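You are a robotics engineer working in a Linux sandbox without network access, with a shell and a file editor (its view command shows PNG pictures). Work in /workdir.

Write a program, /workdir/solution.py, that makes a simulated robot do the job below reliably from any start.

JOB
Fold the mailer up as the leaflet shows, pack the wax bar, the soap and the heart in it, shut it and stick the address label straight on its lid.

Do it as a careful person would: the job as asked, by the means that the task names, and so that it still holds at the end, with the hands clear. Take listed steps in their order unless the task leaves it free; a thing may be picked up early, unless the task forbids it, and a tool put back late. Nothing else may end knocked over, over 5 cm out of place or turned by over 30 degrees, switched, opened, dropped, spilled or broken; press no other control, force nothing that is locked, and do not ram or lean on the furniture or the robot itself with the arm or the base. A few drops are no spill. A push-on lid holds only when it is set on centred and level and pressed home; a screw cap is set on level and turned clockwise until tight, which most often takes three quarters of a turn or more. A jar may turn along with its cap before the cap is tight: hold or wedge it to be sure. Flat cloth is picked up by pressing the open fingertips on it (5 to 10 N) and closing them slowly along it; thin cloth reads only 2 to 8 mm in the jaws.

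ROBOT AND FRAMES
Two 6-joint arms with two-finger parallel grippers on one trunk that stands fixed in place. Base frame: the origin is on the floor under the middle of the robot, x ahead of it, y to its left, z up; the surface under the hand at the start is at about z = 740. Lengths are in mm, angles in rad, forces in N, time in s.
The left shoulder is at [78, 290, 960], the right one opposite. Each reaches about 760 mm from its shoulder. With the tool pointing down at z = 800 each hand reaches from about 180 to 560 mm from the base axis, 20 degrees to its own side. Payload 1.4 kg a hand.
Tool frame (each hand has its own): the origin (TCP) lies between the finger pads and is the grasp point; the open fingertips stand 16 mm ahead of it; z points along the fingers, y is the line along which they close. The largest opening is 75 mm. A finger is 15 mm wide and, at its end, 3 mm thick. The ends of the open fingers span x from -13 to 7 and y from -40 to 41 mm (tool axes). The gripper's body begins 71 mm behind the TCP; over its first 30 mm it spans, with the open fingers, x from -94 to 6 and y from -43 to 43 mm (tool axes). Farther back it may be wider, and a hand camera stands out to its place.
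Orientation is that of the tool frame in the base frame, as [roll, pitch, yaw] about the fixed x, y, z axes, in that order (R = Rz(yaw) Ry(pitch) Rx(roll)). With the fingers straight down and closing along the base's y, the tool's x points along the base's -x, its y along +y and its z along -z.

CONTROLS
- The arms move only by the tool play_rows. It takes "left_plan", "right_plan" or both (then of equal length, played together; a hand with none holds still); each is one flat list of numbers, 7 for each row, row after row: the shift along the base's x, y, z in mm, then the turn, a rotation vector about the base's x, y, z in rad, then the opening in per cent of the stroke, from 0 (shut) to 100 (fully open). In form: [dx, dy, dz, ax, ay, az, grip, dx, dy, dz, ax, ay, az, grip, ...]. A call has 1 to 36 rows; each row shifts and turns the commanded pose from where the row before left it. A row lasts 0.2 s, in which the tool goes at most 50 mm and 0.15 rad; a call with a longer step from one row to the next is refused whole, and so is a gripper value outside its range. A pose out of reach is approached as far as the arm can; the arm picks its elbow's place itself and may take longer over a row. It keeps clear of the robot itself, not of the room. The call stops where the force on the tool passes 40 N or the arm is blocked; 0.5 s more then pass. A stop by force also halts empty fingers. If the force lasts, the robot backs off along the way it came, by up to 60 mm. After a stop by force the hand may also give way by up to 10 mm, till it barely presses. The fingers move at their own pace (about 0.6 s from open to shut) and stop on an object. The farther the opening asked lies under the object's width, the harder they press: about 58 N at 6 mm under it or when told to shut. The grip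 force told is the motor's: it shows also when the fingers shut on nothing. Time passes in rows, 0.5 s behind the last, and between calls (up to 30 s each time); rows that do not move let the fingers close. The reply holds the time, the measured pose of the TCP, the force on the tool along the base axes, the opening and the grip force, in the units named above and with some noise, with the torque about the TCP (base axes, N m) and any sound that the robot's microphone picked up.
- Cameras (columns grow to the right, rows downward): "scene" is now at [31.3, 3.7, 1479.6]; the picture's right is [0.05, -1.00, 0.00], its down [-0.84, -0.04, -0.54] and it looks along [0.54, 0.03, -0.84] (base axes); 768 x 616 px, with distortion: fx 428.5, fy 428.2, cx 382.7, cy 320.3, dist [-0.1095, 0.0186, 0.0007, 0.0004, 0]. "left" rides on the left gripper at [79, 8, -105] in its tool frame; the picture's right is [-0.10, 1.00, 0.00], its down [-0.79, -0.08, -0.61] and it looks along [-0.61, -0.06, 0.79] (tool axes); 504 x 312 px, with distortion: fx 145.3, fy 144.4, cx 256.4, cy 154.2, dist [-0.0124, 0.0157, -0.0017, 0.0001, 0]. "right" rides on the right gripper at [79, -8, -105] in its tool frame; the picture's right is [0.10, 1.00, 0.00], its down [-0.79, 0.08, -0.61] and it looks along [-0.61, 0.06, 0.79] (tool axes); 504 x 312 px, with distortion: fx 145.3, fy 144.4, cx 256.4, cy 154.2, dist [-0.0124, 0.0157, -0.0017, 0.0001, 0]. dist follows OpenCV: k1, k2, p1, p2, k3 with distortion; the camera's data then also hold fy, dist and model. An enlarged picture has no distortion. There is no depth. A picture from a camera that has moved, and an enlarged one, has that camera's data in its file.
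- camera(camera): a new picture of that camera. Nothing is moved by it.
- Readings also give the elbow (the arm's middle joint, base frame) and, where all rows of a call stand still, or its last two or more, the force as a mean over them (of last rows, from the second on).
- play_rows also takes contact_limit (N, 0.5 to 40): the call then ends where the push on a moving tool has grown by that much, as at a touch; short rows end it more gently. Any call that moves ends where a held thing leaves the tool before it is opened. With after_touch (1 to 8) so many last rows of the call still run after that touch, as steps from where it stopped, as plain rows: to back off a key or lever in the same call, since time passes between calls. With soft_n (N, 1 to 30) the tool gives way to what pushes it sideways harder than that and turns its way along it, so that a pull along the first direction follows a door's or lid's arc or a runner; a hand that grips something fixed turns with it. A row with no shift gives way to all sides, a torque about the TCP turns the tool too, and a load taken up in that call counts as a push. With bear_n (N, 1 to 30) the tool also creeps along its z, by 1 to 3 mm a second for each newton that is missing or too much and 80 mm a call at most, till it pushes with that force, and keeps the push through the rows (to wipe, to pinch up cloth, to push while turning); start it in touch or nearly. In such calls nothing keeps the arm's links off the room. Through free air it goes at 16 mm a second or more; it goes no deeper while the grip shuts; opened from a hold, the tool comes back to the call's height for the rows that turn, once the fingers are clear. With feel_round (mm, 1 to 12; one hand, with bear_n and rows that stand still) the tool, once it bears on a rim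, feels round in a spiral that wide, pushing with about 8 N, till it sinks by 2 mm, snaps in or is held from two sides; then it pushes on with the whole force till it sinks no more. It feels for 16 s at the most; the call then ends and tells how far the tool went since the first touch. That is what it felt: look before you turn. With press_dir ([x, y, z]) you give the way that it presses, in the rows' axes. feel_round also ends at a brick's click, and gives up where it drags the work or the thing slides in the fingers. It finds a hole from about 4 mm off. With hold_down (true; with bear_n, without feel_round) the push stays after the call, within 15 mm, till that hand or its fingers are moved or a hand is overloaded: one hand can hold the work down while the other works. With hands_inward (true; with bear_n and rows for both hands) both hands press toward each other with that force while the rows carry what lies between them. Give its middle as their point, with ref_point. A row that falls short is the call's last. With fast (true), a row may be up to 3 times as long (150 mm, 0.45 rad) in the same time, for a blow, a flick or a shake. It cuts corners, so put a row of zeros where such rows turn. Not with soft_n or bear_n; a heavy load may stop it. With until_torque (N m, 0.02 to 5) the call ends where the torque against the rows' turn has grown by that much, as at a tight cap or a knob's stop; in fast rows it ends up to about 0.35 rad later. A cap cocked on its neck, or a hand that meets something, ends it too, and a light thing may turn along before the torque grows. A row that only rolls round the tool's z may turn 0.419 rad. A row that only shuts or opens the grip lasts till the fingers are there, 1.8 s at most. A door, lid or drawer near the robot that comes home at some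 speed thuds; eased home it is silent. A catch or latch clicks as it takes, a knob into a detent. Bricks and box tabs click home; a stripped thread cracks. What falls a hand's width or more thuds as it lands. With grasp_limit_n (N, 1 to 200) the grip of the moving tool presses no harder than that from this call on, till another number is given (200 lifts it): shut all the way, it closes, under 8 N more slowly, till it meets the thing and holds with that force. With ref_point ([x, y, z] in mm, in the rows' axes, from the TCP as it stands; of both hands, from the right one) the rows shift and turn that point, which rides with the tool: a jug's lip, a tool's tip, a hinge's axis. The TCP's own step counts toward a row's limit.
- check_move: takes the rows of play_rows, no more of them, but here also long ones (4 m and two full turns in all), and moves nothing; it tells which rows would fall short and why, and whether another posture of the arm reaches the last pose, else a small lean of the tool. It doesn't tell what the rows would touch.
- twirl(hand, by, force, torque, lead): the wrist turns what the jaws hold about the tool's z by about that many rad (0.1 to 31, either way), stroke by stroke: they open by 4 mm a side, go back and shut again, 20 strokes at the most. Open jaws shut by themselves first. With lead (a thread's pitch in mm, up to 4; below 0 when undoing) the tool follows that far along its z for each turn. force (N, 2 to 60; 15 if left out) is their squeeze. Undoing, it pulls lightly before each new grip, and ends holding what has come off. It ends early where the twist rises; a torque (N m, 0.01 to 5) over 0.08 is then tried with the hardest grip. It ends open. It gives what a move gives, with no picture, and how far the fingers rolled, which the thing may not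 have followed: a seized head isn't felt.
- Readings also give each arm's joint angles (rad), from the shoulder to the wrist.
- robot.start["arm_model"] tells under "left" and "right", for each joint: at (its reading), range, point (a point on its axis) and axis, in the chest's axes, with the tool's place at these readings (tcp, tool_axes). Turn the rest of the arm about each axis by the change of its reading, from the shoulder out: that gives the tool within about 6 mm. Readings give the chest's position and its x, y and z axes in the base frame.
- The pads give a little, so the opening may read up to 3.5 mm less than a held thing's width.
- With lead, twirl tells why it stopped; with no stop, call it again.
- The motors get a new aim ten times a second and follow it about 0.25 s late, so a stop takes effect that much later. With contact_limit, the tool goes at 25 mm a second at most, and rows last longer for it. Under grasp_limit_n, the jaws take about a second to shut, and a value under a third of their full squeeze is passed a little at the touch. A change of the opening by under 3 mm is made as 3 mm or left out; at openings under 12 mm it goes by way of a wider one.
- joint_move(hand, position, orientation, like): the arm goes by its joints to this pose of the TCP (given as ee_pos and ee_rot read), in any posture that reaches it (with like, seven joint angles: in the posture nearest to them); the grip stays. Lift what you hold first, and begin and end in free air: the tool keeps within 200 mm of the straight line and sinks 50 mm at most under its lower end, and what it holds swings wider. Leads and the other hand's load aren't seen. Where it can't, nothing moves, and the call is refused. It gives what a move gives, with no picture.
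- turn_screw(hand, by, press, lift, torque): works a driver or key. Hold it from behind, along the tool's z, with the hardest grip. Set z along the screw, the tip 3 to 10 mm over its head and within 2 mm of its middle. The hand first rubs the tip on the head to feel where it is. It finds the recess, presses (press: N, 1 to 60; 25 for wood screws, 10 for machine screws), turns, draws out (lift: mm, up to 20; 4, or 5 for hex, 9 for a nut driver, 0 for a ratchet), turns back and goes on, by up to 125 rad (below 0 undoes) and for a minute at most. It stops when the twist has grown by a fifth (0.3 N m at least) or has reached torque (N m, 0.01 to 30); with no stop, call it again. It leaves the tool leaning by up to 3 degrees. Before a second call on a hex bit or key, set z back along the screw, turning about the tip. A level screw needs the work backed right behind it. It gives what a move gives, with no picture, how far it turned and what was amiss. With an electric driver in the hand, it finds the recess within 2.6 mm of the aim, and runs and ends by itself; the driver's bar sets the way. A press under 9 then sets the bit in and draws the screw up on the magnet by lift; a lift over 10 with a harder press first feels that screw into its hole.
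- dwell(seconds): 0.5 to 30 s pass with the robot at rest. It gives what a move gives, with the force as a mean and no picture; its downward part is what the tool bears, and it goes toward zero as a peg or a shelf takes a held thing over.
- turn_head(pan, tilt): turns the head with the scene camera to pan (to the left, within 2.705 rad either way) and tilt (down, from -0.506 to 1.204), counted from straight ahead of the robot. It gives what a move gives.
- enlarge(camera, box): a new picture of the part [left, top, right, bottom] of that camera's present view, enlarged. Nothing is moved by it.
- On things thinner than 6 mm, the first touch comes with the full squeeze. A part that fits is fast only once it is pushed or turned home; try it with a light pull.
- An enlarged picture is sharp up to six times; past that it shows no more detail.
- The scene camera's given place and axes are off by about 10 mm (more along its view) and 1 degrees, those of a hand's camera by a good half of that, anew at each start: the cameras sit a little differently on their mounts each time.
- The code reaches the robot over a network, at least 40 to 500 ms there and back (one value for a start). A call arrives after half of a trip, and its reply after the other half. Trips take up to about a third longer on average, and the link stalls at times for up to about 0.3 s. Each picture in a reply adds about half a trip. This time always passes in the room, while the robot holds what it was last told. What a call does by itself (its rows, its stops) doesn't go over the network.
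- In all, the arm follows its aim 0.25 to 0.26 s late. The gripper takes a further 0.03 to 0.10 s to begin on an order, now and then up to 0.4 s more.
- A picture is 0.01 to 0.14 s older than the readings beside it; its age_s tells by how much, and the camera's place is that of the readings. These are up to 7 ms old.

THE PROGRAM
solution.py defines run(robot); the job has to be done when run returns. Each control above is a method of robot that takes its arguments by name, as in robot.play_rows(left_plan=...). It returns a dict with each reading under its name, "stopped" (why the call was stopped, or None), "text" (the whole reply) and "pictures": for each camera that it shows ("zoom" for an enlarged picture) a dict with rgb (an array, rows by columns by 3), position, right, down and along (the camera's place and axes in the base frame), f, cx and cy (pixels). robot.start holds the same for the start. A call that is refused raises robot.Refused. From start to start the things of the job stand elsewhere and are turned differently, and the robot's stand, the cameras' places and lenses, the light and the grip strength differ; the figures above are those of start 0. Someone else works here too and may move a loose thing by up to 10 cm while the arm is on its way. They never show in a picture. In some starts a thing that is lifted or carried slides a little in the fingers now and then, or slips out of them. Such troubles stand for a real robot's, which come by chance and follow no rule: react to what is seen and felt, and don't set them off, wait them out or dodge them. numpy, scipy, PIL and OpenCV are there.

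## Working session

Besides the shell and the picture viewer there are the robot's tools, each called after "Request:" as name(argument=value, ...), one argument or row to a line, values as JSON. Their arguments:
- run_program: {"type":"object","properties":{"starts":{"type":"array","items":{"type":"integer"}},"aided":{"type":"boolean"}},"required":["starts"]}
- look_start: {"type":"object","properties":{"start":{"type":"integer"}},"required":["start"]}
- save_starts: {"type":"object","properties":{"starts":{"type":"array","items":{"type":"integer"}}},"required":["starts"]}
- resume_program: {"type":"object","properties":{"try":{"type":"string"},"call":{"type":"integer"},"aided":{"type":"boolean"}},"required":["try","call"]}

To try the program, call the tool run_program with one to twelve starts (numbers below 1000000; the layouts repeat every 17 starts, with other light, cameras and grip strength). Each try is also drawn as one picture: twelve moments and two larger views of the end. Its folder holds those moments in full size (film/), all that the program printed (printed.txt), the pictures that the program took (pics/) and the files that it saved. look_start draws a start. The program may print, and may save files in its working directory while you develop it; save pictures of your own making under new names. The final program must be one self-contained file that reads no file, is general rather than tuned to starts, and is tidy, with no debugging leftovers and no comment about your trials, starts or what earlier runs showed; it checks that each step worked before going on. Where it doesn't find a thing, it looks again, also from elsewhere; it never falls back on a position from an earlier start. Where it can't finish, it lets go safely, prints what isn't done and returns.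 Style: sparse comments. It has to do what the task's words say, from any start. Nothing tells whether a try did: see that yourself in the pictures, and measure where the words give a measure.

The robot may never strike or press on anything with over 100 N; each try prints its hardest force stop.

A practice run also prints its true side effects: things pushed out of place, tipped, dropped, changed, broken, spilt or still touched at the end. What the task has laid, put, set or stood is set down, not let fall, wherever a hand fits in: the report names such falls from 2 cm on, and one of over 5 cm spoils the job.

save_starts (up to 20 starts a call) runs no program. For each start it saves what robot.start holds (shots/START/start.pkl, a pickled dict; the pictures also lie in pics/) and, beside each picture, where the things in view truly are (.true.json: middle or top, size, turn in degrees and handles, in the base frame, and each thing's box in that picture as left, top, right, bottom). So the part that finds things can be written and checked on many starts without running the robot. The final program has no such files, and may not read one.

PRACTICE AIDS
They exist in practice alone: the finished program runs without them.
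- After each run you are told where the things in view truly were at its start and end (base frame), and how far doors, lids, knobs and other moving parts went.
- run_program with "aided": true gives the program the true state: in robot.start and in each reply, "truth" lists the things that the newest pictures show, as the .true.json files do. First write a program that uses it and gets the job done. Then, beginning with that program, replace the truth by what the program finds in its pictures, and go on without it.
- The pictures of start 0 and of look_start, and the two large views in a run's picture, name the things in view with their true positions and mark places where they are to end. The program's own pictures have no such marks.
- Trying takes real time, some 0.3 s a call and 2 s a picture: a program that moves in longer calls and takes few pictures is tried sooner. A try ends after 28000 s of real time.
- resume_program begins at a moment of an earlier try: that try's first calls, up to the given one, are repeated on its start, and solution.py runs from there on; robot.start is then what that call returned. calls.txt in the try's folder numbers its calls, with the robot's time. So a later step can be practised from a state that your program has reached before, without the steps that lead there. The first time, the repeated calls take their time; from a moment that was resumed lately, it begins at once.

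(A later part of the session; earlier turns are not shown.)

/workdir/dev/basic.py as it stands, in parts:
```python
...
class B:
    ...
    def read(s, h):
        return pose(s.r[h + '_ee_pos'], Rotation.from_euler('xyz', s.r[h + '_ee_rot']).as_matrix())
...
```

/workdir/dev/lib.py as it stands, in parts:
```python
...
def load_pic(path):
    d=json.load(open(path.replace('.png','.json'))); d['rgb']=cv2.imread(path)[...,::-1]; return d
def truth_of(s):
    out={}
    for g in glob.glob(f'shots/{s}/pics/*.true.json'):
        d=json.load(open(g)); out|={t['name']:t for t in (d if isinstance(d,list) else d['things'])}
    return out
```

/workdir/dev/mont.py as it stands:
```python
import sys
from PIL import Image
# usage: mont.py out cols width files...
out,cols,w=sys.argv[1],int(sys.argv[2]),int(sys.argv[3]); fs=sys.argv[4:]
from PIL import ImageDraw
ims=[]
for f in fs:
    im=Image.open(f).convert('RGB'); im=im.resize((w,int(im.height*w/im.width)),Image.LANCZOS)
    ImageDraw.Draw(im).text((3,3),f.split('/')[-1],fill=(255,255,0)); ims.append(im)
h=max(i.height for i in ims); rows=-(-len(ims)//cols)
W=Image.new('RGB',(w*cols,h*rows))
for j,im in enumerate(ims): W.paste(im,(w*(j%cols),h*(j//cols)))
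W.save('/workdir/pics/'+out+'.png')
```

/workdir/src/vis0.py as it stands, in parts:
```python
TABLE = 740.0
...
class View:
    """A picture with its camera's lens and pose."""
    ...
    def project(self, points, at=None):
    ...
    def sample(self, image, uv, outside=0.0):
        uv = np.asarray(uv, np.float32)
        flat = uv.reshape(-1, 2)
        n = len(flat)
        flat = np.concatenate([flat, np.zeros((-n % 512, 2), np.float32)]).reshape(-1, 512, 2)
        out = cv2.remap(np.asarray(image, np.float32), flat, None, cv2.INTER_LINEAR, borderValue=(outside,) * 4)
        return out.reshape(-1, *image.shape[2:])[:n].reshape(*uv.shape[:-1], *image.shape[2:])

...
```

```bash
cd /workdir && cat src/label.py dev/dev.py dev/full.py dev/m.sh; ls runs | tail -20
```

```text
LABEL = flat_outline(vec((32, -42), (32, 42)))
FEEDER_TOP = 815.0


def whiteness(view, blot):
    return cv2.morphologyEx(view.rgb.min(2), cv2.MORPH_CLOSE, np.ones((blot, blot), np.uint8)).astype(np.float32)


def search_label(view, hidden, middle, reach, yaws):
    """Where on the level of middle a white label stands out most from the ground round it."""
    cell, k = 2.5, 29
    n = int(reach / cell) + k
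    grid = middle + cell * np.moveaxis(np.mgrid[-n:n + 1, -n:n + 1, :1], 0, -1)[:, :, 0]
    uv = view.project(grid)
    white = np.log(view.sample(whiteness(view, 3), uv, 90) + 15)
    white[view.sample(hidden, uv) > 0.5] = np.log(90)
    best = (-1e9, None)
    for yaw in yaws:
        inner, outer = (cv2.fillPoly(np.zeros((2 * k + 1,) * 2, np.uint8), [np.int32((p @ turn(Z, yaw)[:2, :2].T / cell + k)[:, ::-1] * 16)], 1, shift=4)
                        for p in (LABEL, LABEL + 12 * np.sign(LABEL)))
        outer[inner > 0] = 0
        score = cv2.matchTemplate(white.astype(np.float32), np.float32(inner / inner.sum() - outer / outer.sum()), cv2.TM_CCORR)
        i, j = np.unravel_index(score.argmax(), score.shape)
        best = max(best, (score[i, j], pose(grid[i + k, j + k], turn(Z, yaw))), key=lambda b: b[0])
    return best[1]


def fit_label(view, hidden, place, spread, reaches=(14, 8, 4, 2, 2)):
    """Fits the label's pose, free to change by about spread (mm and degrees); gives it with the share of its rim that fits."""
    rim, along = (np.column_stack([p, np.zeros(len(p))]) for p in along_polygon(LABEL, 2.0))
    scale = view.f[0] / np.linalg.norm(place[:3, 3] - view.pose[:3, 3])
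    white, x = whiteness(view, int(3 * scale) | 1), np.zeros(6)

    def model(x):
        return place @ nudge(x * spread * np.repeat((1, DEG), 3))

    for reach in scale * vec(*reaches) / 1.5:
        uv = view.project(apply(model(x), rim))
        normal = view.project(apply(model(x), rim + np.cross(along, Z))) - uv
        side = view.project(apply(model(x), rim + along)) - uv
        across = side[:, ::-1] * (1, -1) / (np.linalg.norm(side, axis=1, keepdims=True) + 1e-9)
        normal = across * np.sign((across * normal).sum(1, keepdims=True))
        s = np.arange(-reach - 2, reach + 2.01, 0.25)
        line = ndimage.gaussian_filter1d(view.sample(white, uv[:, None] + s[None, :, None] * normal[:, None]), 2, axis=1)
        drop = (line[:, :-16] - line[:, 16:]) * np.minimum(line[:, :-16] / np.percentile(line, 85), 1) ** 3
        uv = uv + s[8 + drop.argmax(1), None] * normal
        free = view.inside(uv, 4) & (view.sample(hidden, uv) < 0.5)
        ok = free & (drop.max(1) > 0.2 * np.percentile(line, 85))

        def error(x):
            return np.concatenate([((view.project(apply(model(x), rim)) - uv) * normal).sum(1) * ok, 0.3 * x])

        fit = optimize.least_squares(error, x, loss="cauchy", f_scale=max(reach / 4, 0.7), max_nfev=15)
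        x = fit.x
    return model(x), (ok & (np.abs(fit.fun[:-6]) < max(1.2, 0.7 * scale))).sum() / max(free.sum(), 50)


def find_label(b):
    """Finds the label on its feeder, where need be with the right hand's camera."""
    rig, middle = b.rig, vec(450, -420, FEEDER_TOP)
    for y in (None, -330, -450):
        if y:
            b.go(R, Way(hand_pose((400, y, FEEDER_TOP + 170), -10, 0, 180), 75))
        view = rig.hand_view(R) if y else rig.close_up(middle, 300)
        place = search_label(view, arm_mask(view, shapes_now(rig)), middle, 230, range(-180, 0, 4))
        view = view if y else rig.close_up(place[:3, 3], 110)
        place, share = fit_label(view, arm_mask(view, shapes_now(rig)), place, vec(10, 10, 0, 0, 0, 10))
        log('label', place[:3, 3], yaw_of(place), share)
        if share > 0.6:
            return place
    raise Failed("the label is not to be seen on its feeder")


def label_pinch(slant, roll, pitch=45, depth=14):
    """The hand's pose in the label's frame when it holds the label's near end."""
    return pose((0, depth - 42, 0), turn(X, -pitch) @ frame(turn(Z, slant) @ Y, roll * Z))


def take_label(b):
    """Peels the label off its feeder. Gives its pose in the hand."""
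    rig, arm = b.rig, b.rig.arm[R]
    place = find_label(b)

    def merit(choice):
        shapes = [Shape(arm, backed(place @ label_pinch(*choice), back), 34) for back in (0, 50)]
        return min(min(s.room * 100, s.off_trunk(), 25) for s in shapes) - 0.2 * abs(choice[0])

    choice = max(((slant, roll) for slant in range(-30, 11, 5) for roll in (1, -1)), key=merit); log(choice, merit(choice))
    b.go(R, Way(backed(place @ label_pinch(*choice), 45, 10), 34))
    view = rig.hand_view(R, [150, 60, 360, 190]); keep(view.rgb)
    place, share = fit_label(view, arm_mask(view, shapes_now(rig)[1:]), place, vec(10, 10, 3, 0, 0, 5))
    log('label', place[:3, 3], yaw_of(place), share)
    expect(share > 0.6, "the label is not where it was")
    pinch = place @ label_pinch(*choice)
    rig.move({R: [backed(pinch, 25), pinch]}, 6)
    rig.settle(R, pinch[:3, 3])
    low = rig.way[R].t
    rig.move({R: [Way(shifted(low, 12 * s * Z), 34 * (1 - s)) for s in (0.2, 0.4, 0.6, 0.8, 1, 1, 1)]}, grasp_limit_n=GRIP)
    rig.move({R: [shifted(low, 30 * Z), shifted(low, 90 * Z)]}, 6); LS(b, place, 'up', False)
    return inv(label_pinch(*choice, 0, 7))


def label_goal(b):
    return b.mailer.place @ pose((20, 0, 64))


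def label_in_hand(rig, held):
    """The label's pose in the hand, with its shift and turn in the fingers as they are seen."""
    view, pinch = rig.close_up((rig.at(R) @ held)[:3, 3], 130), pose((0, -35, 0))
    drooping = rig.at(R) @ held @ pinch @ pose((0, 0, 0), turn(X, -7)) @ inv(pinch)
    seen, share = fit_label(view, arm_mask(view, shapes_now(rig)), drooping, vec(5, 3, 1, 4, 1, 5), (20, 12, 6, 3, 2)); keep(view.rgb)
    change = inv(rig.at(R) @ held) @ seen
    log('in hand', share, change[:3, 3], rotvec(change[:3, :3]) / DEG)
    expect(share > 0.45, "the label is not in the fingers")
    return held @ pinch @ level(apply(change, pinch[:3, 3])[0], 0, yaw_of(change), 0) @ inv(pinch)


def stick_label(b, held):
    rig = b.rig

    def hanging(up, pitch=34):
        return label_goal(b) @ pose((0, 42, up), turn(X, -pitch)) @ pose((0, -42, 0)) @ inv(held)

    def finger(x, y, up=0.0, force=0.0):
        return Way(label_goal(b) @ hand_pose((x, y, up), -30, 8, 170), 0, -force * Z)

    for _ in range(3):
        b.bring(R, Way(hanging(90, 16), 0), 85)
        if b.unmoved():
            break
    for up in (80, 74):
        rig.move({R: hanging(up, 16)}, 10)
        held = label_in_hand(rig, held)
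    goal = label_goal(b)
    rig.move({R: hanging(26)}, 14)
    rig.move({R: [hanging(12), hanging(3)]}, 4)
    rig.move({R: goal @ pose((0, -22, 1), turn(X, -28)) @ pose((0, 22, 0)) @ inv(held)}, 4); LS(b, goal, 'lying', False)
    b.go(L, Way(backed(finger(0, 22).t, 20, 30), 0))
    rig.move({L: [finger(0, 22, 6), finger(0, 22), finger(0, 22, 0, 7)]}, 6)
    end = rig.way[R].t
    rig.move({R: [Way(end @ pose((0, 6 * np.sign(end[2, 1]), 0)), 14)] * 3})
    rig.move({R: [shifted(rig.way[R].t, -back * goal[:3, 1] + up * Z) for back, up in ((25, 0), (50, 30))]}, 4); LS(b, goal, 'off', False)
    b.park(R)
    rig.move({L: [finger(0, 22), finger(0, 22, 8)]}, 8)
    for x, y in ((0, -10), (0, -34), (-22, -34), (-22, 0), (-22, 34), (0, 34), (22, 34), (22, 0), (22, -34)):
        rig.move({L: [finger(x, y, 8), finger(x, y), finger(x, y, 0, 6), finger(x, y), finger(x, y, 8)]}, 12)
    b.leave(L)
    b.park(L); S(b, 'end', rad=150)


def check_label(b):
    rig = b.rig
    b.look()
    view = rig.close_up(label_goal(b)[:3, 3], 130)
    hidden = arm_mask(view, shapes_now(rig))
    place = search_label(view, hidden, label_goal(b)[:3, 3], 30, yaw_of(b.mailer.place) + np.arange(-20, 21, 4))
    place, share = fit_label(view, hidden, place, vec(10, 10, 0, 0, 0, 10))
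    on_lid = inv(b.mailer.place) @ place; log('on lid', share, on_lid[:3, 3], yaw_of(on_lid))
    expect(share > 0.6 and abs(on_lid[0, 3]) < 55 and abs(on_lid[1, 3] - 1.5) < 16, "the label is not all on the lid")
    expect(abs(yaw_of(on_lid)) < 5, "the label is askew")

import os, sys, time, pickle, traceback
np.set_printoptions(precision=1, suppress=True, linewidth=200)
LOG = open('log.txt', 'w')
def log(*a):
    print(*[round(float(v), 2) if isinstance(v, (float, np.floating)) else v for v in a], file=LOG, flush=True)

class Spy:
    def __init__(s, robot, n=0):
        s._r = robot; s.n = n; s.truth = robot.start.get('truth'); s.start = robot.start; s.Refused = robot.Refused; s.t = 0
    def __getattr__(s, k):
        f = getattr(s._r, k)
        def g(**kw):
            s.n += 1
            r = f(**kw)
            if r.get('truth'): s.truth = r['truth']
            s.t = r.get('time_s', s.t)
            if r.get('stopped'): log('   STOP', s.n, r['stopped'][:150])
            if k != 'play_rows' and 'heard' in r['text']: log('   HEARD', s.n, k, [l for l in r['text'].split('\n') if 'heard' in l])
            if k == 'play_rows':
                for l in r['text'].split('\n'):
                    if not l.startswith(('time_s', 'left_', 'right_', 'chest', 'head pan', 'left joints', 'right joints', 'stopped', 'stops so far')): log('   TEXT', s.n, l[:170])
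            return r
        return g

def _pack(o):
    if isinstance(o, Spy): return ('@robot',)
    if type(o) is globals().get(type(o).__name__) and type(o).__module__ == __name__ and hasattr(o, '__dict__'):
        return ('@obj', type(o).__name__, {k: _pack(v) for k, v in o.__dict__.items()})
    if isinstance(o, dict): return {k: _pack(v) for k, v in o.items() if k not in ('pictures',)}
    if isinstance(o, list): return [_pack(v) for v in o]
    return o
def _unpack(o, robot):
    if isinstance(o, tuple) and len(o) and isinstance(o[0], str) and o[0] == '@robot': return robot
    if isinstance(o, tuple) and len(o) and isinstance(o[0], str) and o[0] == '@obj':
        x = object.__new__(globals()[o[1]]); x.__dict__.update({k: _unpack(v, robot) for k, v in o[2].items()}); return x
    if isinstance(o, dict): return {k: _unpack(v, robot) for k, v in o.items()}
    if isinstance(o, list): return [_unpack(v, robot) for v in o]
    return o
def checkpoint(name, state, spy):
    log('CHECKPOINT', name, 'call', spy.n, 't', spy.t, 'cpu', round(time.process_time()))
    pickle.dump((spy.n, _pack(state)), open(f'cp_{name}.pkl', 'wb'))
def restore(path, robot):
    n, st = pickle.load(open('/workdir/runs/' + path, 'rb')); spy = Spy(robot, n)
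    return _unpack(st, spy), spy
_last = {}
def angles(spy):
    now = {t['name'].replace('mailer ', '').replace('left ', 'L').replace('right ', 'R').replace(' wall', '').replace(' ear', 'E').replace('wall ',''): round(t['now']) for t in spy.truth or [] if 'now' in t}
    now |= {'@': (*[round(c) for c in t['centre']], round(t['yaw']), t['tilt']) for t in spy.truth or [] if t['name'] == 'mailer'}
    out = ' '.join(f'{k}={v}' for k, v in now.items() if (v != _last.get(k) if k == '@' else abs(v - _last.get(k, 0)) > 1))
    _last.update({k: v for k, v in now.items() if k == '@' or abs(v - _last.get(k, 0)) > 1})
    return [out]
def show(rig, tag, B=None, hands=HANDS):
    Bi = inv(B) if B is not None else np.eye(4)
    log(rig.robot.n, tag, *[f"{h[0].upper()}{apply(Bi, rig.tip(h))} e{Bi[:3,:3]@(rig.tip(h)-rig.way[h].t[:3,3])} f{Bi[:3,:3]@rig.force(h)} g{rig.width(h)}" for h in hands])
def brief(m):
    return f"[{m.place[0,3]:.1f} {m.place[1,3]:.1f} {yaw_of(m.place):.1f}] "+' '.join(f"{k.replace('left ','L').replace('right ','R').replace(' ear','E')}={v:.1f}" for k,v in m.angle.items() if abs(v)>0.05)
_k = [0]
def snap(rig, p, rad=200, tag=''):
    v = rig.close_up(np.asarray(p, float), rad); log(rig.robot.n, '  snap', _k[0], tag, *angles(rig.robot)); cv2.imwrite(f's{_k[0]:02d}.jpg', v.rgb[..., ::-1]); _k[0] += 1
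    return v
def hsnap(rig, h, box=None):
    v = rig.hand_view(h, box); log(rig.robot.n, '  hsnap', _k[0], *angles(rig.robot)); cv2.imwrite(f's{_k[0]:02d}.jpg', v.rgb[..., ::-1]); _k[0] += 1
    return v
def overlay(view, m, hidden=None):
    im = view.rgb.copy()
    e = Edges(view, m, PANELS, np.zeros((view.h, view.w), np.float32) if hidden is None else hidden)
    if hidden is not None: im[hidden > .5] //= 2
    for p, ev in zip(e.uv, e.evidence()): cv2.circle(im, tuple(np.int32(p * 8)), 12, (255, 255, 0) if ev > .5 else (255, 0, 255), -1, cv2.LINE_AA, 3)
    return im
def keep(im):
    cv2.imwrite(f's{_k[0]:02d}.jpg', im[..., ::-1]); _k[0] += 1
def S(b, tag, p=(0, 20, 50), rad=230):
    show(b.rig, tag, b.mailer.place); snap(b.rig, apply(b.mailer.place, p), rad)
def recentre(b):
    rig=b.rig; d=np.append(np.mean([a.x[6:8] for a in rig.arm.values()],0),0)
    for h,a in rig.arm.items(): a.x[6:9]-=d; rig.way[h]=Way(shifted(rig.way[h].t,-d),rig.way[h].gap,rig.way[h].force)
    rig.scene.pose=shifted(rig.scene.pose,-d); rig.scene_fix=inv(rig.scene.given)@rig.scene.pose; b.mailer.place=shifted(b.mailer.place,-d)
def P(b,tag):
    out=[]
    for p in ((0,70,50),(0,-62,40),(95*b.side,0,60)): b.rig.close_up(apply(b.mailer.place,p),25); out+=angles(b.rig.robot)
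    show(b.rig,tag+' '+' '.join(out),b.mailer.place)
DEEP=False
def Q(b,tag,p=None,hands=None):
    b.rig.close_up(apply(b.mailer.place,(92*b.side,0,50) if p is None else p),25)
    show(b.rig,tag+' '+angles(b.rig.robot)[0],b.mailer.place,hands or [b.worker])
def resync(b):
    rig=b.rig; rig.reply=rig.robot.start; rig.clicked=False
    for h in HANDS:
        t=rig.sent[h]; off=np.linalg.norm(rig.reading(h)[:3,3]-t[:3,3])
        rig.ask('joint_move',hand=h,position=[float(v) for v in t[:3,3]],orientation=[float(v) for v in Rotation.from_matrix(t[:3,:3]).as_euler('xyz')])
        log('resync',h,off,np.linalg.norm(rig.reading(h)[:3,3]-t[:3,3]))
    b.look()
def LS(b,place,tag,hand=True):
    snap(b.rig,b.rig.tip(R)+(20,0,0),110); show(b.rig,tag+' '+str([(t['centre'],t['yaw'],t['tilt'],t['foot_top_z']) for t in b.rig.robot.truth or [] if t['name']=='address label']),place,[R])
    if hand: hsnap(b.rig,R,[150,90,360,220])
def parked(b):
    rig=b.rig; rig.reply=rig.robot.start
    for h in HANDS: rig.rest(h,0)
    resync(b)
SHUT={'lid':91,'tuck':88,'back':90,'front':90,'left wing':89,'right wing':89}
def drive(robot, cp=None, first=0, last=13, prep=None):
    if cp: 
        (b,),robot=restore(cp,robot); b.tries=0
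        if prep: prep(b)
        else: resync(b)
    else:
        EXTRA[0]=12*(int(robot.start['left_ee_pos'][0]*10)%3==0); log('EXTRA',EXTRA[0])
        robot=Spy(robot); b=survey(Rig(robot)); checkpoint('survey',[b],robot)
    for i,(name,*step) in list(enumerate(STEPS))[first:last+1]:
        try:
            log('====',i,name); carry_out(b,*step); checkpoint(str(i),[b],robot)
        except Exception as e:
            log('FAILED',traceback.format_exc()[-700:])
            break
def V(b,tag,pic=True):
    if pic: snap(b.rig,apply(b.mailer.place,(0,0,110)),150); hsnap(b.rig,b.worker,[130,40,380,195])
    else: b.rig.close_up(apply(b.mailer.place,(0,-40,110)),60)
    show(b.rig,tag+' '+angles(b.rig.robot)[0],b.mailer.place,[b.worker])

EXTRA=[0]; _low={}
def low_room(rig,h,t):
    q,room=rig.arm[h].joints(t)
    if room<0.06 and room<_low.get((rig.robot.n,h),1)-0.03: _low[rig.robot.n,h]=room; log('  LOWROOM',rig.robot.n+1,h,room,np.degrees(q).round())
def run(robot): drive(robot)
#!/bin/bash
# compact logs of the last n runs (or given dirs); optional grep pattern in $G
cd /workdir; if [[ $1 =~ ^[0-9]{1,2}$ ]]; then ds=$(ls -d runs/* | tail -$1); else ds=$(ls -d runs/$1*); fi
for d in $ds; do echo "## $d"; sed -E "s/ [LR]?(front|back|frontE|backE|outer|top|inner)=(89|90)(\.[0-9])?\b//g; s/'//g; s/np.float64//g; s/array//g; s/  +/ /g" $d/log.txt | grep -E "${G:-.}" | cut -c1-${W:-170}; done
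076_start19
076_start25
077_start21
077_start24
077_start28
077_start29
077_start31
077_start32
078_start17
078_start20
078_start22
078_start23
078_start26
078_start27
078_start30
078_start36
078_start38
078_start45
078_start49
078_start50
```

```bash
cd /workdir && ls runs/078_start45 runs/078_start45/film | head -70; head -60 runs/078_start45/log.txt | cut -c1-200; cat dev/lib.py; cat src/vis0.py
```

```text
runs/078_start45:
calls.txt
cp_survey.pkl
film
film.png
log.txt
pics
printed.txt
s00.jpg
s01.jpg
s02.jpg
s03.jpg
s04.jpg
s05.jpg
s06.jpg
s07.jpg
s08.jpg
s09.jpg
s10.jpg
s11.jpg
s12.jpg
solution.py

runs/078_start45/film:
00_0s.png
01_11s.png
02_35s.png
03_47s.png
04_67s.png
05_83s.png
06_103s.png
07_121s.png
08_147s.png
09_167s.png
10_202s.png
11_230s.png
EXTRA 12
  LOWROOM 21 left 0.0 [ 45.  66.  13.  79. 110.  28.]
calibrated left [1.9 0.9 1.1 0.5 2.  1.2 1.1] True
calibrated right [0.7 1.  1.3 0.7 0.7 1.3 1.  0.9 1.2] True
survey 228.4 [  1.3 -31.6  -0. ] [432.0 -148.0 -48.0] 
CHECKPOINT survey call 43 t 75.9 cpu 6
==== 0 moving the goods aside
good wax bar 0.79 (array([389.7,  87.5]), 90)
good soap 0.7 (array([404.7, 210.5]), 177)
good heart 1.21 (array([598.2, 173. ]), 132)
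park soap (47, 15, 0) [560. 450. 740.] 0
good soap 0.7 (array([403.2, 209. ]), 174)
good wax bar 0.8 (array([389.7,  87.5]), 90)
good soap 0.79 (array([557.7, 455. ]), 18)
good heart 1.22 (array([598.2, 173. ]), 132)
park heart (51, 25, 0) [565. 350. 740.] 0
good heart 1.37 (array([601.2, 174.5]), 132)
good wax bar 0.8 (array([389.7,  87.5]), 90)
good soap 0.79 (array([559.2, 456.5]), 12)
good heart 1.22 (array([571.2, 350. ]), 93)
park wax bar (41, 15, 0) [470. 462. 740.] 0
good wax bar 0.66 (array([386.7,  86. ]), 93)
   TEXT 76 heard: thud
good wax bar 0.07 (array([179.7,  26. ]), 111)
good soap 0.79 (array([557.7, 456.5]), 12)
good heart 1.22 (array([571.2, 350. ]), 93)
good wax bar 0.0 (array([245.5,  19.5]), 135)
good wax bar 0.0 False
good wax bar 0.19 (array([294. , 538.5]), 144)
  LOWROOM 85 left 0.04 [41. 57. 19. 86. 99. 17.]
  LOWROOM 85 left -0.05 [45. 61. 13. 87. 99. 21.]
good wax bar 0.0 (array([ 177. , -292.5]), 144)
RETRY the wax bar is not to be seen
  LOWROOM 87 left -0.06 [46. 60. 14. 87. 99. 21.]
  LOWROOM 87 left -0.12 [ 46.  57.  13.  90. 100.  21.]
  LOWROOM 87 left -0.2 [46. 55. 13. 92. 99. 21.]
  LOWROOM 87 left -0.32 [46. 54. 13. 94. 99. 21.]
  LOWROOM 88 left 0.03 [41. 50. 18. 86. 99. 19.]
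look 0.96 [433.4 -179.8 -48.0]  @=(442, -164, 741, -46, 0)
good wax bar 0.08 (array([179.7,  26. ]), 111)
good soap 0.78 (array([557.7, 455. ]), 18)
good heart 1.22 (array([571.2, 351.5]), 93)
good wax bar 0.0 (array([241. ,   1.5]), 156)
good wax bar 0.0 False
good wax bar 0.21 (array([295.5, 546. ]), 147)
  LOWROOM 97 left 0.04 [41. 57. 19. 86. 99. 17.]
  LOWROOM 97 left -0.05 [45. 61. 13. 87. 99. 21.]
good wax bar 0.0 (array([ 189., -321.]), 30)
RETRY the wax bar is not to be seen
  LOWROOM 99 left -0.07 [46. 59. 13. 88. 99. 21.]
  LOWROOM 99 left -0.1 [46. 57. 13. 90. 99. 21.]
  LOWROOM 99 left -0.18 [46. 55. 13. 91. 99. 21.]
  LOWROOM 99 left -0.3 [46. 53. 13. 93. 99. 21.]
  LOWROOM 100 left 0.03 [41. 50. 18. 86. 99. 20.]
look 0.97 [433.4 -179.7 -48.0]  
good wax bar 0.07 (array([179.7,  24.5]), 111)
good soap 0.78 (array([557.7, 456.5]), 12)
good heart 1.23 (array([571.2, 350. ]), 93)
good wax bar 0.0 (array([245.5,  85.5]), 96)
good wax bar 0.0 False
import time,sys,os,pickle,json,glob
os.chdir('/workdir')
_files=[l.strip() for l in open('dev/order.txt') if l.strip()]
exec(compile(''.join(open(f).read() for f in _files),'<src>','exec'),globals())
np.set_printoptions(precision=1, suppress=True, linewidth=200)
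def load_pic(path):
    d=json.load(open(path.replace('.png','.json'))); d['rgb']=cv2.imread(path)[...,::-1]; return d
def truth_of(s):
    out={}
    for g in glob.glob(f'shots/{s}/pics/*.true.json'):
        d=json.load(open(g)); out|={t['name']:t for t in (d if isinstance(d,list) else d['things'])}
    return out


TABLE = 740.0
CARD = 2.7


class View:
    """A picture with its camera's lens and pose."""

    def __init__(self, pic):
        self.rgb = np.ascontiguousarray(pic["rgb"])
        self.h, self.w = self.rgb.shape[:2]
        self.f = vec(pic["f"], pic.get("fy", pic["f"]))
        self.c = vec(pic["cx"], pic["cy"])
        self.dist = np.asarray(pic.get("dist", np.zeros(5)), float)
        axes = np.array([pic["right"], pic["down"], pic["along"]], float).T
        self.given = pose(pic["position"], Rotation.from_matrix(axes).as_matrix())
        self.pose = self.given
        r, g, b = np.moveaxis(self.rgb.astype(np.float32), -1, 0)
        self.tint = (g + b) / 2 - r
        self.hue = self.tint / (r + g + b + 30)
        self.teal = (self.tint > 0.17 * (g + r) + 4) & (g > 0.8 * b)
        self.wood = (r - b > 0.17 * (r + b) + 6) & (g > 0.6 * r) & (r > 45)

    def project(self, points, at=None):
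        v = apply(inv(self.pose if at is None else at), points)
        n = v[..., :2] / np.maximum(v[..., 2:], 1.0)
        x, y = n[..., 0], n[..., 1]
        k1, k2, p1, p2, _ = self.dist
        r2 = np.minimum(x * x + y * y, 6.0)
        k = 1 + k1 * r2 + k2 * r2 * r2
        bent = np.stack([x * k + 2 * p1 * x * y + p2 * (r2 + 2 * x * x), y * k + p1 * (r2 + 2 * y * y) + 2 * p2 * x * y], -1)
        return np.where(v[..., 2:] > 5, bent * self.f + self.c, -1e4)

    def rays(self, uv):
        k = vec((self.f[0], 0, self.c[0]), (0, self.f[1], self.c[1]), (0, 0, 1))
        n = cv2.undistortPoints(np.asarray(uv, float).reshape(-1, 1, 2), k, self.dist)[:, 0]
        return np.column_stack([n, np.ones(len(n))]) @ self.pose[:3, :3].T

    def on_level(self, uv, z):
        d = self.rays(uv)
        return self.pose[:3, 3] + d * ((z - self.pose[2, 3]) / d[:, 2:])

    def sample(self, image, uv, outside=0.0):
        uv = np.asarray(uv, np.float32)
        flat = uv.reshape(-1, 2)
        n = len(flat)
        flat = np.concatenate([flat, np.zeros((-n % 512, 2), np.float32)]).reshape(-1, 512, 2)
        out = cv2.remap(np.asarray(image, np.float32), flat, None, cv2.INTER_LINEAR, borderValue=(outside,) * 4)
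        return out.reshape(-1, *image.shape[2:])[:n].reshape(*uv.shape[:-1], *image.shape[2:])

    def inside(self, uv, margin=2):
        return ((uv >= margin) & (uv <= vec(self.w, self.h) - 1 - margin)).all(-1)


def level(x, y, yaw, z=TABLE):
    return pose((x, y, z), turn(Z, yaw))


def yaw_of(t):
    return math.degrees(math.atan2(t[1, 0], t[0, 0]))


def along_polygon(poly, spacing, margin=2.0, closed=True):
    """Points along a polygon's sides with each side's direction."""
    points, tangents = [], []
    for a, b in zip(poly, np.roll(poly, -1, 0) if closed else poly[1:]):
        length = np.linalg.norm(b - a)
        if length > 2 * margin + 1:
            n = max(1, int((length - 2 * margin) / spacing))
            for s in margin + (np.arange(n) + 0.5) * (length - 2 * margin) / n:
                points.append(a + (b - a) * s / length)
                tangents.append((b - a) / length)
    return np.array(points), np.array(tangents)


def flat_outline(half):
    return np.concatenate([half, half[::-1] * (-1, 1)])


def find_flat_blank(views, outline):
    """Coarse pose of the flat blank from its colour, with the share of it that fits."""
    cell = 4.0
    xs, ys = np.meshgrid(np.arange(-120, 1100, cell), np.arange(-800, 800, cell), indexing="ij")
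    grid = np.stack([xs, ys, 0 * xs + TABLE + CARD], -1)
    vote = np.zeros(xs.shape, np.float32)
    for v in views:
        vote += v.sample(v.teal.astype(np.float32) - v.wood, v.project(grid))
    vote = np.clip(vote, -1, 1)
    best, k = (-1e9,), 80
    for yaw in range(0, 360, 3):
        shape = np.zeros((2 * k + 1, 2 * k + 1), np.uint8)
        p = outline @ turn(Z, yaw)[:2, :2].T / cell + k
        cv2.fillPoly(shape, [np.int32(p[:, ::-1] * 16)], 1, shift=4)
        score = cv2.matchTemplate(vote, shape.astype(np.float32), cv2.TM_CCORR) / shape.sum()
        i, j = np.unravel_index(score.argmax(), score.shape)
        best = max(best, (score[i, j], xs[i + k, 0], ys[0, j + k], yaw))
    return level(*best[1:]), best[0]


def find_edges(view, points, outward, reach):
    """Where the card's colour ends near each point, looking outward: pixels, normals and which were found."""
    uv = view.project(points)
    side = view.project(points + np.cross(Z, outward)) - uv
    normal = side[:, ::-1] * (1, -1) / (np.linalg.norm(side, axis=1, keepdims=True) + 1e-9)
    normal *= np.sign(((view.project(points + outward) - uv) * normal).sum(1, keepdims=True))
    s = np.arange(-reach - 3, reach + 3.01, 0.5)
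    line = uv[:, None] + s[None, :, None] * normal[:, None]
    tint = ndimage.gaussian_filter1d(view.sample(view.tint, line), 1.2, axis=1)
    teal, wood = view.sample(view.teal, line), view.sample(view.wood, line)
    drop = tint[:, :-2] - tint[:, 2:]
    k = 6 + (drop[:, 5:-5] * (1 - 0.3 * np.abs(s[6:-6]) / reach)).argmax(1)
    i = np.arange(len(k))
    a, b, c = drop[i, k - 2], drop[i, k - 1], drop[i, k]
    offset = s[k] + 0.5 * np.clip(0.5 * (a - c) / np.minimum(a - 2 * b + c, -1e-6), -1, 1)
    beyond = np.minimum(k[:, None] + np.arange(3, 12), len(s) - 1)
    ok = (teal[i, k - 5] > 0.5) & (wood[i[:, None], beyond].max(1) > 0.5) & (b > 4)
    ok &= view.inside(line[i, k - 6]) & view.inside(line[i, k + 6])
    return uv + offset[:, None] * normal, normal, ok


def outline_points(outline, spacing=5.0):
    p, t = along_polygon(outline, spacing)
    return np.column_stack([p, np.full(len(p), CARD)]), np.column_stack([t[:, 1], -t[:, 0], np.zeros(len(p))])


def locate_camera(view, blank, outline, reaches=(25, 18, 12, 8, 5, 3, 2)):
    """Moves the view's pose until the flat blank's outline fits; gives the edges that were used."""
    points, outward = outline_points(outline)
    points, outward = apply(blank, points), outward @ blank[:3, :3].T
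    start, x = view.pose, np.zeros(6)
    scale = vec(1, 1, 1, 0.01, 0.01, 0.01)
    for reach in reaches:
        uv, normal, ok = find_edges(view, points, outward, reach)
        if ok.sum() < 20:
            view.pose = start
            return None

        def error(x):
            e = ((view.project(points[ok], start @ nudge(x * scale)) - uv[ok]) * normal[ok]).sum(1)
            return np.concatenate([e, x * reach * 0.01])

        fit = optimize.least_squares(error, x, loss="cauchy", f_scale=reach / 5, max_nfev=15)
        x = fit.x
        view.pose = start @ nudge(x * scale)
    good = np.flatnonzero(ok)[np.abs(fit.fun[:-6]) < 1.0]
    return good, uv[good], normal[good], float(np.median(np.abs(fit.fun[:-6])))


def locate_flat(view, blank, outline, reaches=(20, 12, 6, 3, 3)):
    points, outward = outline_points(outline)
    for reach in reaches:
        uv, normal, ok = find_edges(view, apply(blank, points), outward @ blank[:3, :3].T, reach)
        if ok.sum() < 20:
            return None

        def error(x):
            return ((view.project(apply(blank @ level(*x, 0), points[ok])) - uv[ok]) * normal[ok]).sum(1)

        blank = blank @ level(*optimize.least_squares(error, np.zeros(3), loss="cauchy", f_scale=reach / 5, max_nfev=15).x, 0)
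    return blank
```

```bash
cd /workdir && python3 dev/mont.py a 6 330 $(for i in $(seq 0 16); do echo shots/$i/pics/000_scene.png; done) && ls shots/0 shots/0/pics runs/078_start45/pics | head -60; python3 - <<'E'
exec(open('dev/lib.py').read())
t=truth_of(0)
for k,v in t.items(): print(k, {a:b for a,b in v.items() if a in('centre','size','yaw','foot_top_z')})
E
```

```text
runs/078_start45/pics:
000_left.json
000_left.png
000_right.json
000_right.png
000_scene.json
000_scene.png
003_scene.json
003_scene.png
004_scene.json
004_scene.png
005_zoom.json
005_zoom.png
007_left.json
007_left.png
008_zoom.json
008_zoom.png
011_left.json
011_left.png
014_left.json
014_left.png
016_left.json
016_left.png
019_left.json
019_left.png
021_left.json
021_left.png
024_left.json
024_left.png
028_right.json
028_right.png
029_zoom.json
029_zoom.png
032_right.json
032_right.png
034_right.json
034_right.png
037_right.json
037_right.png
039_right.json
039_right.png
042_right.json
042_right.png
044_right.json
044_right.png
047_right.json
047_right.png
049_right.json
049_right.png
052_scene.json
052_scene.png
053_zoom.json
053_zoom.png
054_zoom.json
054_zoom.png
056_zoom.json
056_zoom.png
068_zoom.json
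068_zoom.png
071_zoom.json
mailer {'centre': [479.0, -118.0, 741.0], 'size': [196.0, 118.0, 3.0], 'yaw': -10.0, 'foot_top_z': [740.0, 743.0]}
wax bar {'centre': [322.0, 362.0, 748.0], 'size': [90.0, 41.0, 16.0], 'yaw': 64.0, 'foot_top_z': [740.0, 756.0]}
mailer inside {'size': [152.0, 91.0], 'yaw': -10.0}
soap {'centre': [368.0, 249.0, 748.0], 'size': [68.0, 47.0, 16.0], 'yaw': 149.0, 'foot_top_z': [740.0, 756.0]}
heart {'centre': [612.0, 395.0, 748.0], 'size': [51.0, 46.0, 16.0], 'yaw': 148.0, 'foot_top_z': [740.0, 756.0]}
address label {'centre': [460.0, -385.0, 815.0], 'size': [64.0, 84.0, 0.0], 'yaw': -90.0, 'foot_top_z': [814.0, 816.0]}
mailer left lid wing {'centre': [402.0, 79.0, 741.0]}
mailer left back ear {'centre': [376.0, -9.0, 741.0]}
label feeder {'centre': [501.0, -385.0, 777.0], 'size': [120.0, 118.0, 75.0], 'yaw': -90.0, 'foot_top_z': [740.0, 815.0]}
mailer tuck flap {'centre': [526.0, 142.0, 741.0]}
mailer lid {'centre': [511.0, 59.0, 741.0]}
mailer left inner wall {'centre': [283.0, -83.0, 741.0]}
mailer left wall top {'centre': [317.0, -89.0, 741.0]}
mailer left outer wall {'centre': [351.0, -95.0, 741.0]}
mailer back wall {'centre': [495.0, -29.0, 741.0]}
mailer left front ear {'centre': [344.0, -184.0, 741.0]}
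```

View /workdir/pics/a.png

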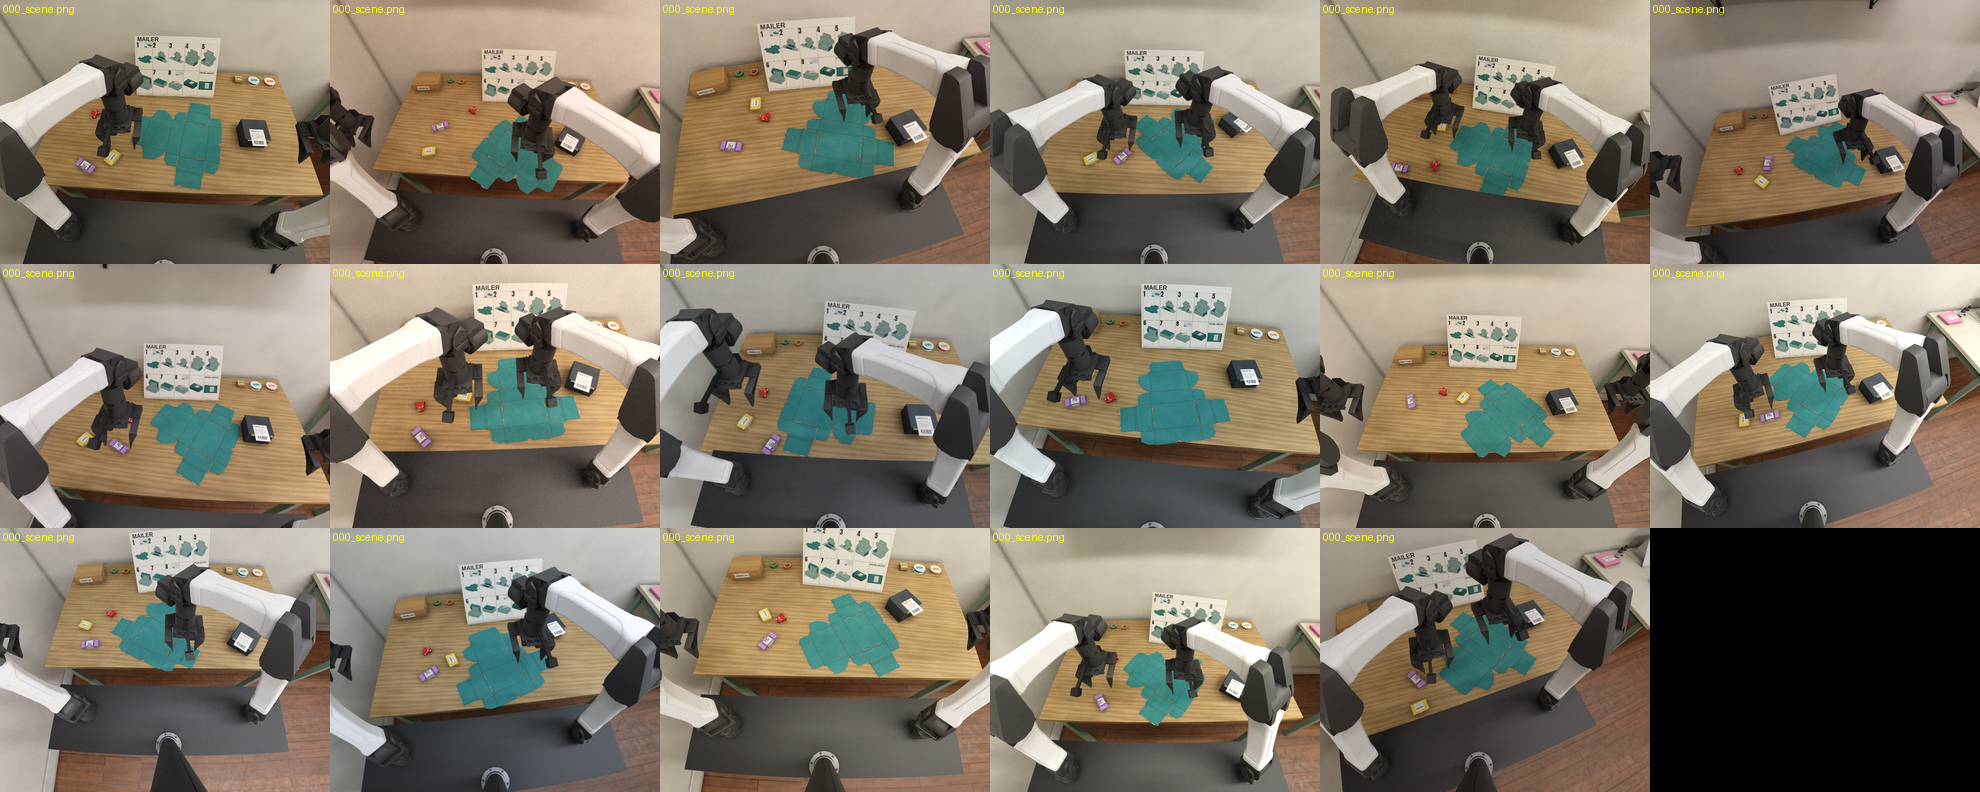

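```bash
cd /workdir && cat > dev/t20.py <<'E'
exec(open('dev/lib.py').read())
tiles=[]
for d in sorted(glob.glob('runs/07[678]_start*')):
    f=sorted(glob.glob(d+'/pics/00[1-9]_scene.png'))[0]
    v=View(load_pic(f))
    xs,ys=np.meshgrid(np.arange(1000,50,-3.0),np.arange(900,-800,-3.0),indexing='ij')
    im=v.sample(v.rgb,v.project(np.stack([xs,ys,0*xs+TABLE],-1))).astype(np.uint8).copy()
    for y in range(-600,801,100): cv2.line(im,(int((900-y)/3),0),(int((900-y)/3),400),(255,255,0) if y in(0,500) else (90,90,90),1)
    for x in range(200,1000,100): cv2.line(im,(0,int((1000-x)/3)),(600,int((1000-x)/3)),(90,90,90),1)
    cv2.putText(im,d[-2:],(5,25),0,0.8,(255,255,255),2)
    tiles.append(im[:,:400])
while len(tiles)%5: tiles.append(0*tiles[0])
cv2.imwrite('pics/a.png',np.vstack([np.hstack(tiles[i:i+5]) for i in range(0,len(tiles),5)])[...,::-1])
E
python3 dev/t20.py; grep -h survey runs/07[678]*/log.txt | grep -v CHECK
```

```text
survey 199.0 [-4.9 -4.  -0. ] [352.0 -148.0 -111.0] 
survey 202.0 [-13.9  -2.1  -0. ] [436.0 108.0 168.0] 
survey 193.0 [-8.6  4.4 -0. ] [384.0 -72.0 -15.0] 
survey 187.0 [ -8.1 -25.5  -0. ] [340.0 -108.0 -87.0] 
survey 222.4 [11.1 -3.9 -0. ] [432.0 -156.0 -45.0] 
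survey 286.0 [-9.8 -9.5 -0. ] [428.0 88.0 -114.0] 
survey 282.4 [ 3.4  5.9 -0. ] [508.0 -172.0 27.0] 
survey 286.0 [-6.9 14.5 -0. ] [484.0 -108.0 -36.0] 
survey 204.4 [ 27.7 -18.6  -0. ] [444.0 -112.0 -12.0] 
survey 196.0 [  0.2 -18.7  -0. ] [428.0 -68.0 -135.0] 
survey 250.0 [-43.8 -18.4  -0. ] [516.0 -152.0 -132.0] 
survey 238.0 [-6.5 21.1 -0. ] [512.0 -180.0 -27.0] 
survey 282.4 [ -5.4 -20.5  -0. ] [392.0 -28.0 -78.0] 
survey 225.4 [18.9 -5.2 -0. ] [448.0 -140.0 42.0] 
survey 240.4 [-5.3  9.2 -0. ] [376.0 -108.0 -72.0] 
survey 184.0 [16.  -0.9 -0. ] [332.0 -152.0 -111.0] 
survey 190.0 [ -9.1 -10.6  -0. ] [384.0 -56.0 -15.0] 
survey 228.4 [  1.3 -31.6  -0. ] [432.0 -148.0 -48.0] 
survey 283.0 [-0.8 -1.4 -0. ] [480.0 -92.0 -36.0] 
survey 178.0 [ 1.6  6.5 -0. ] [432.0 -232.0 33.0] 
```

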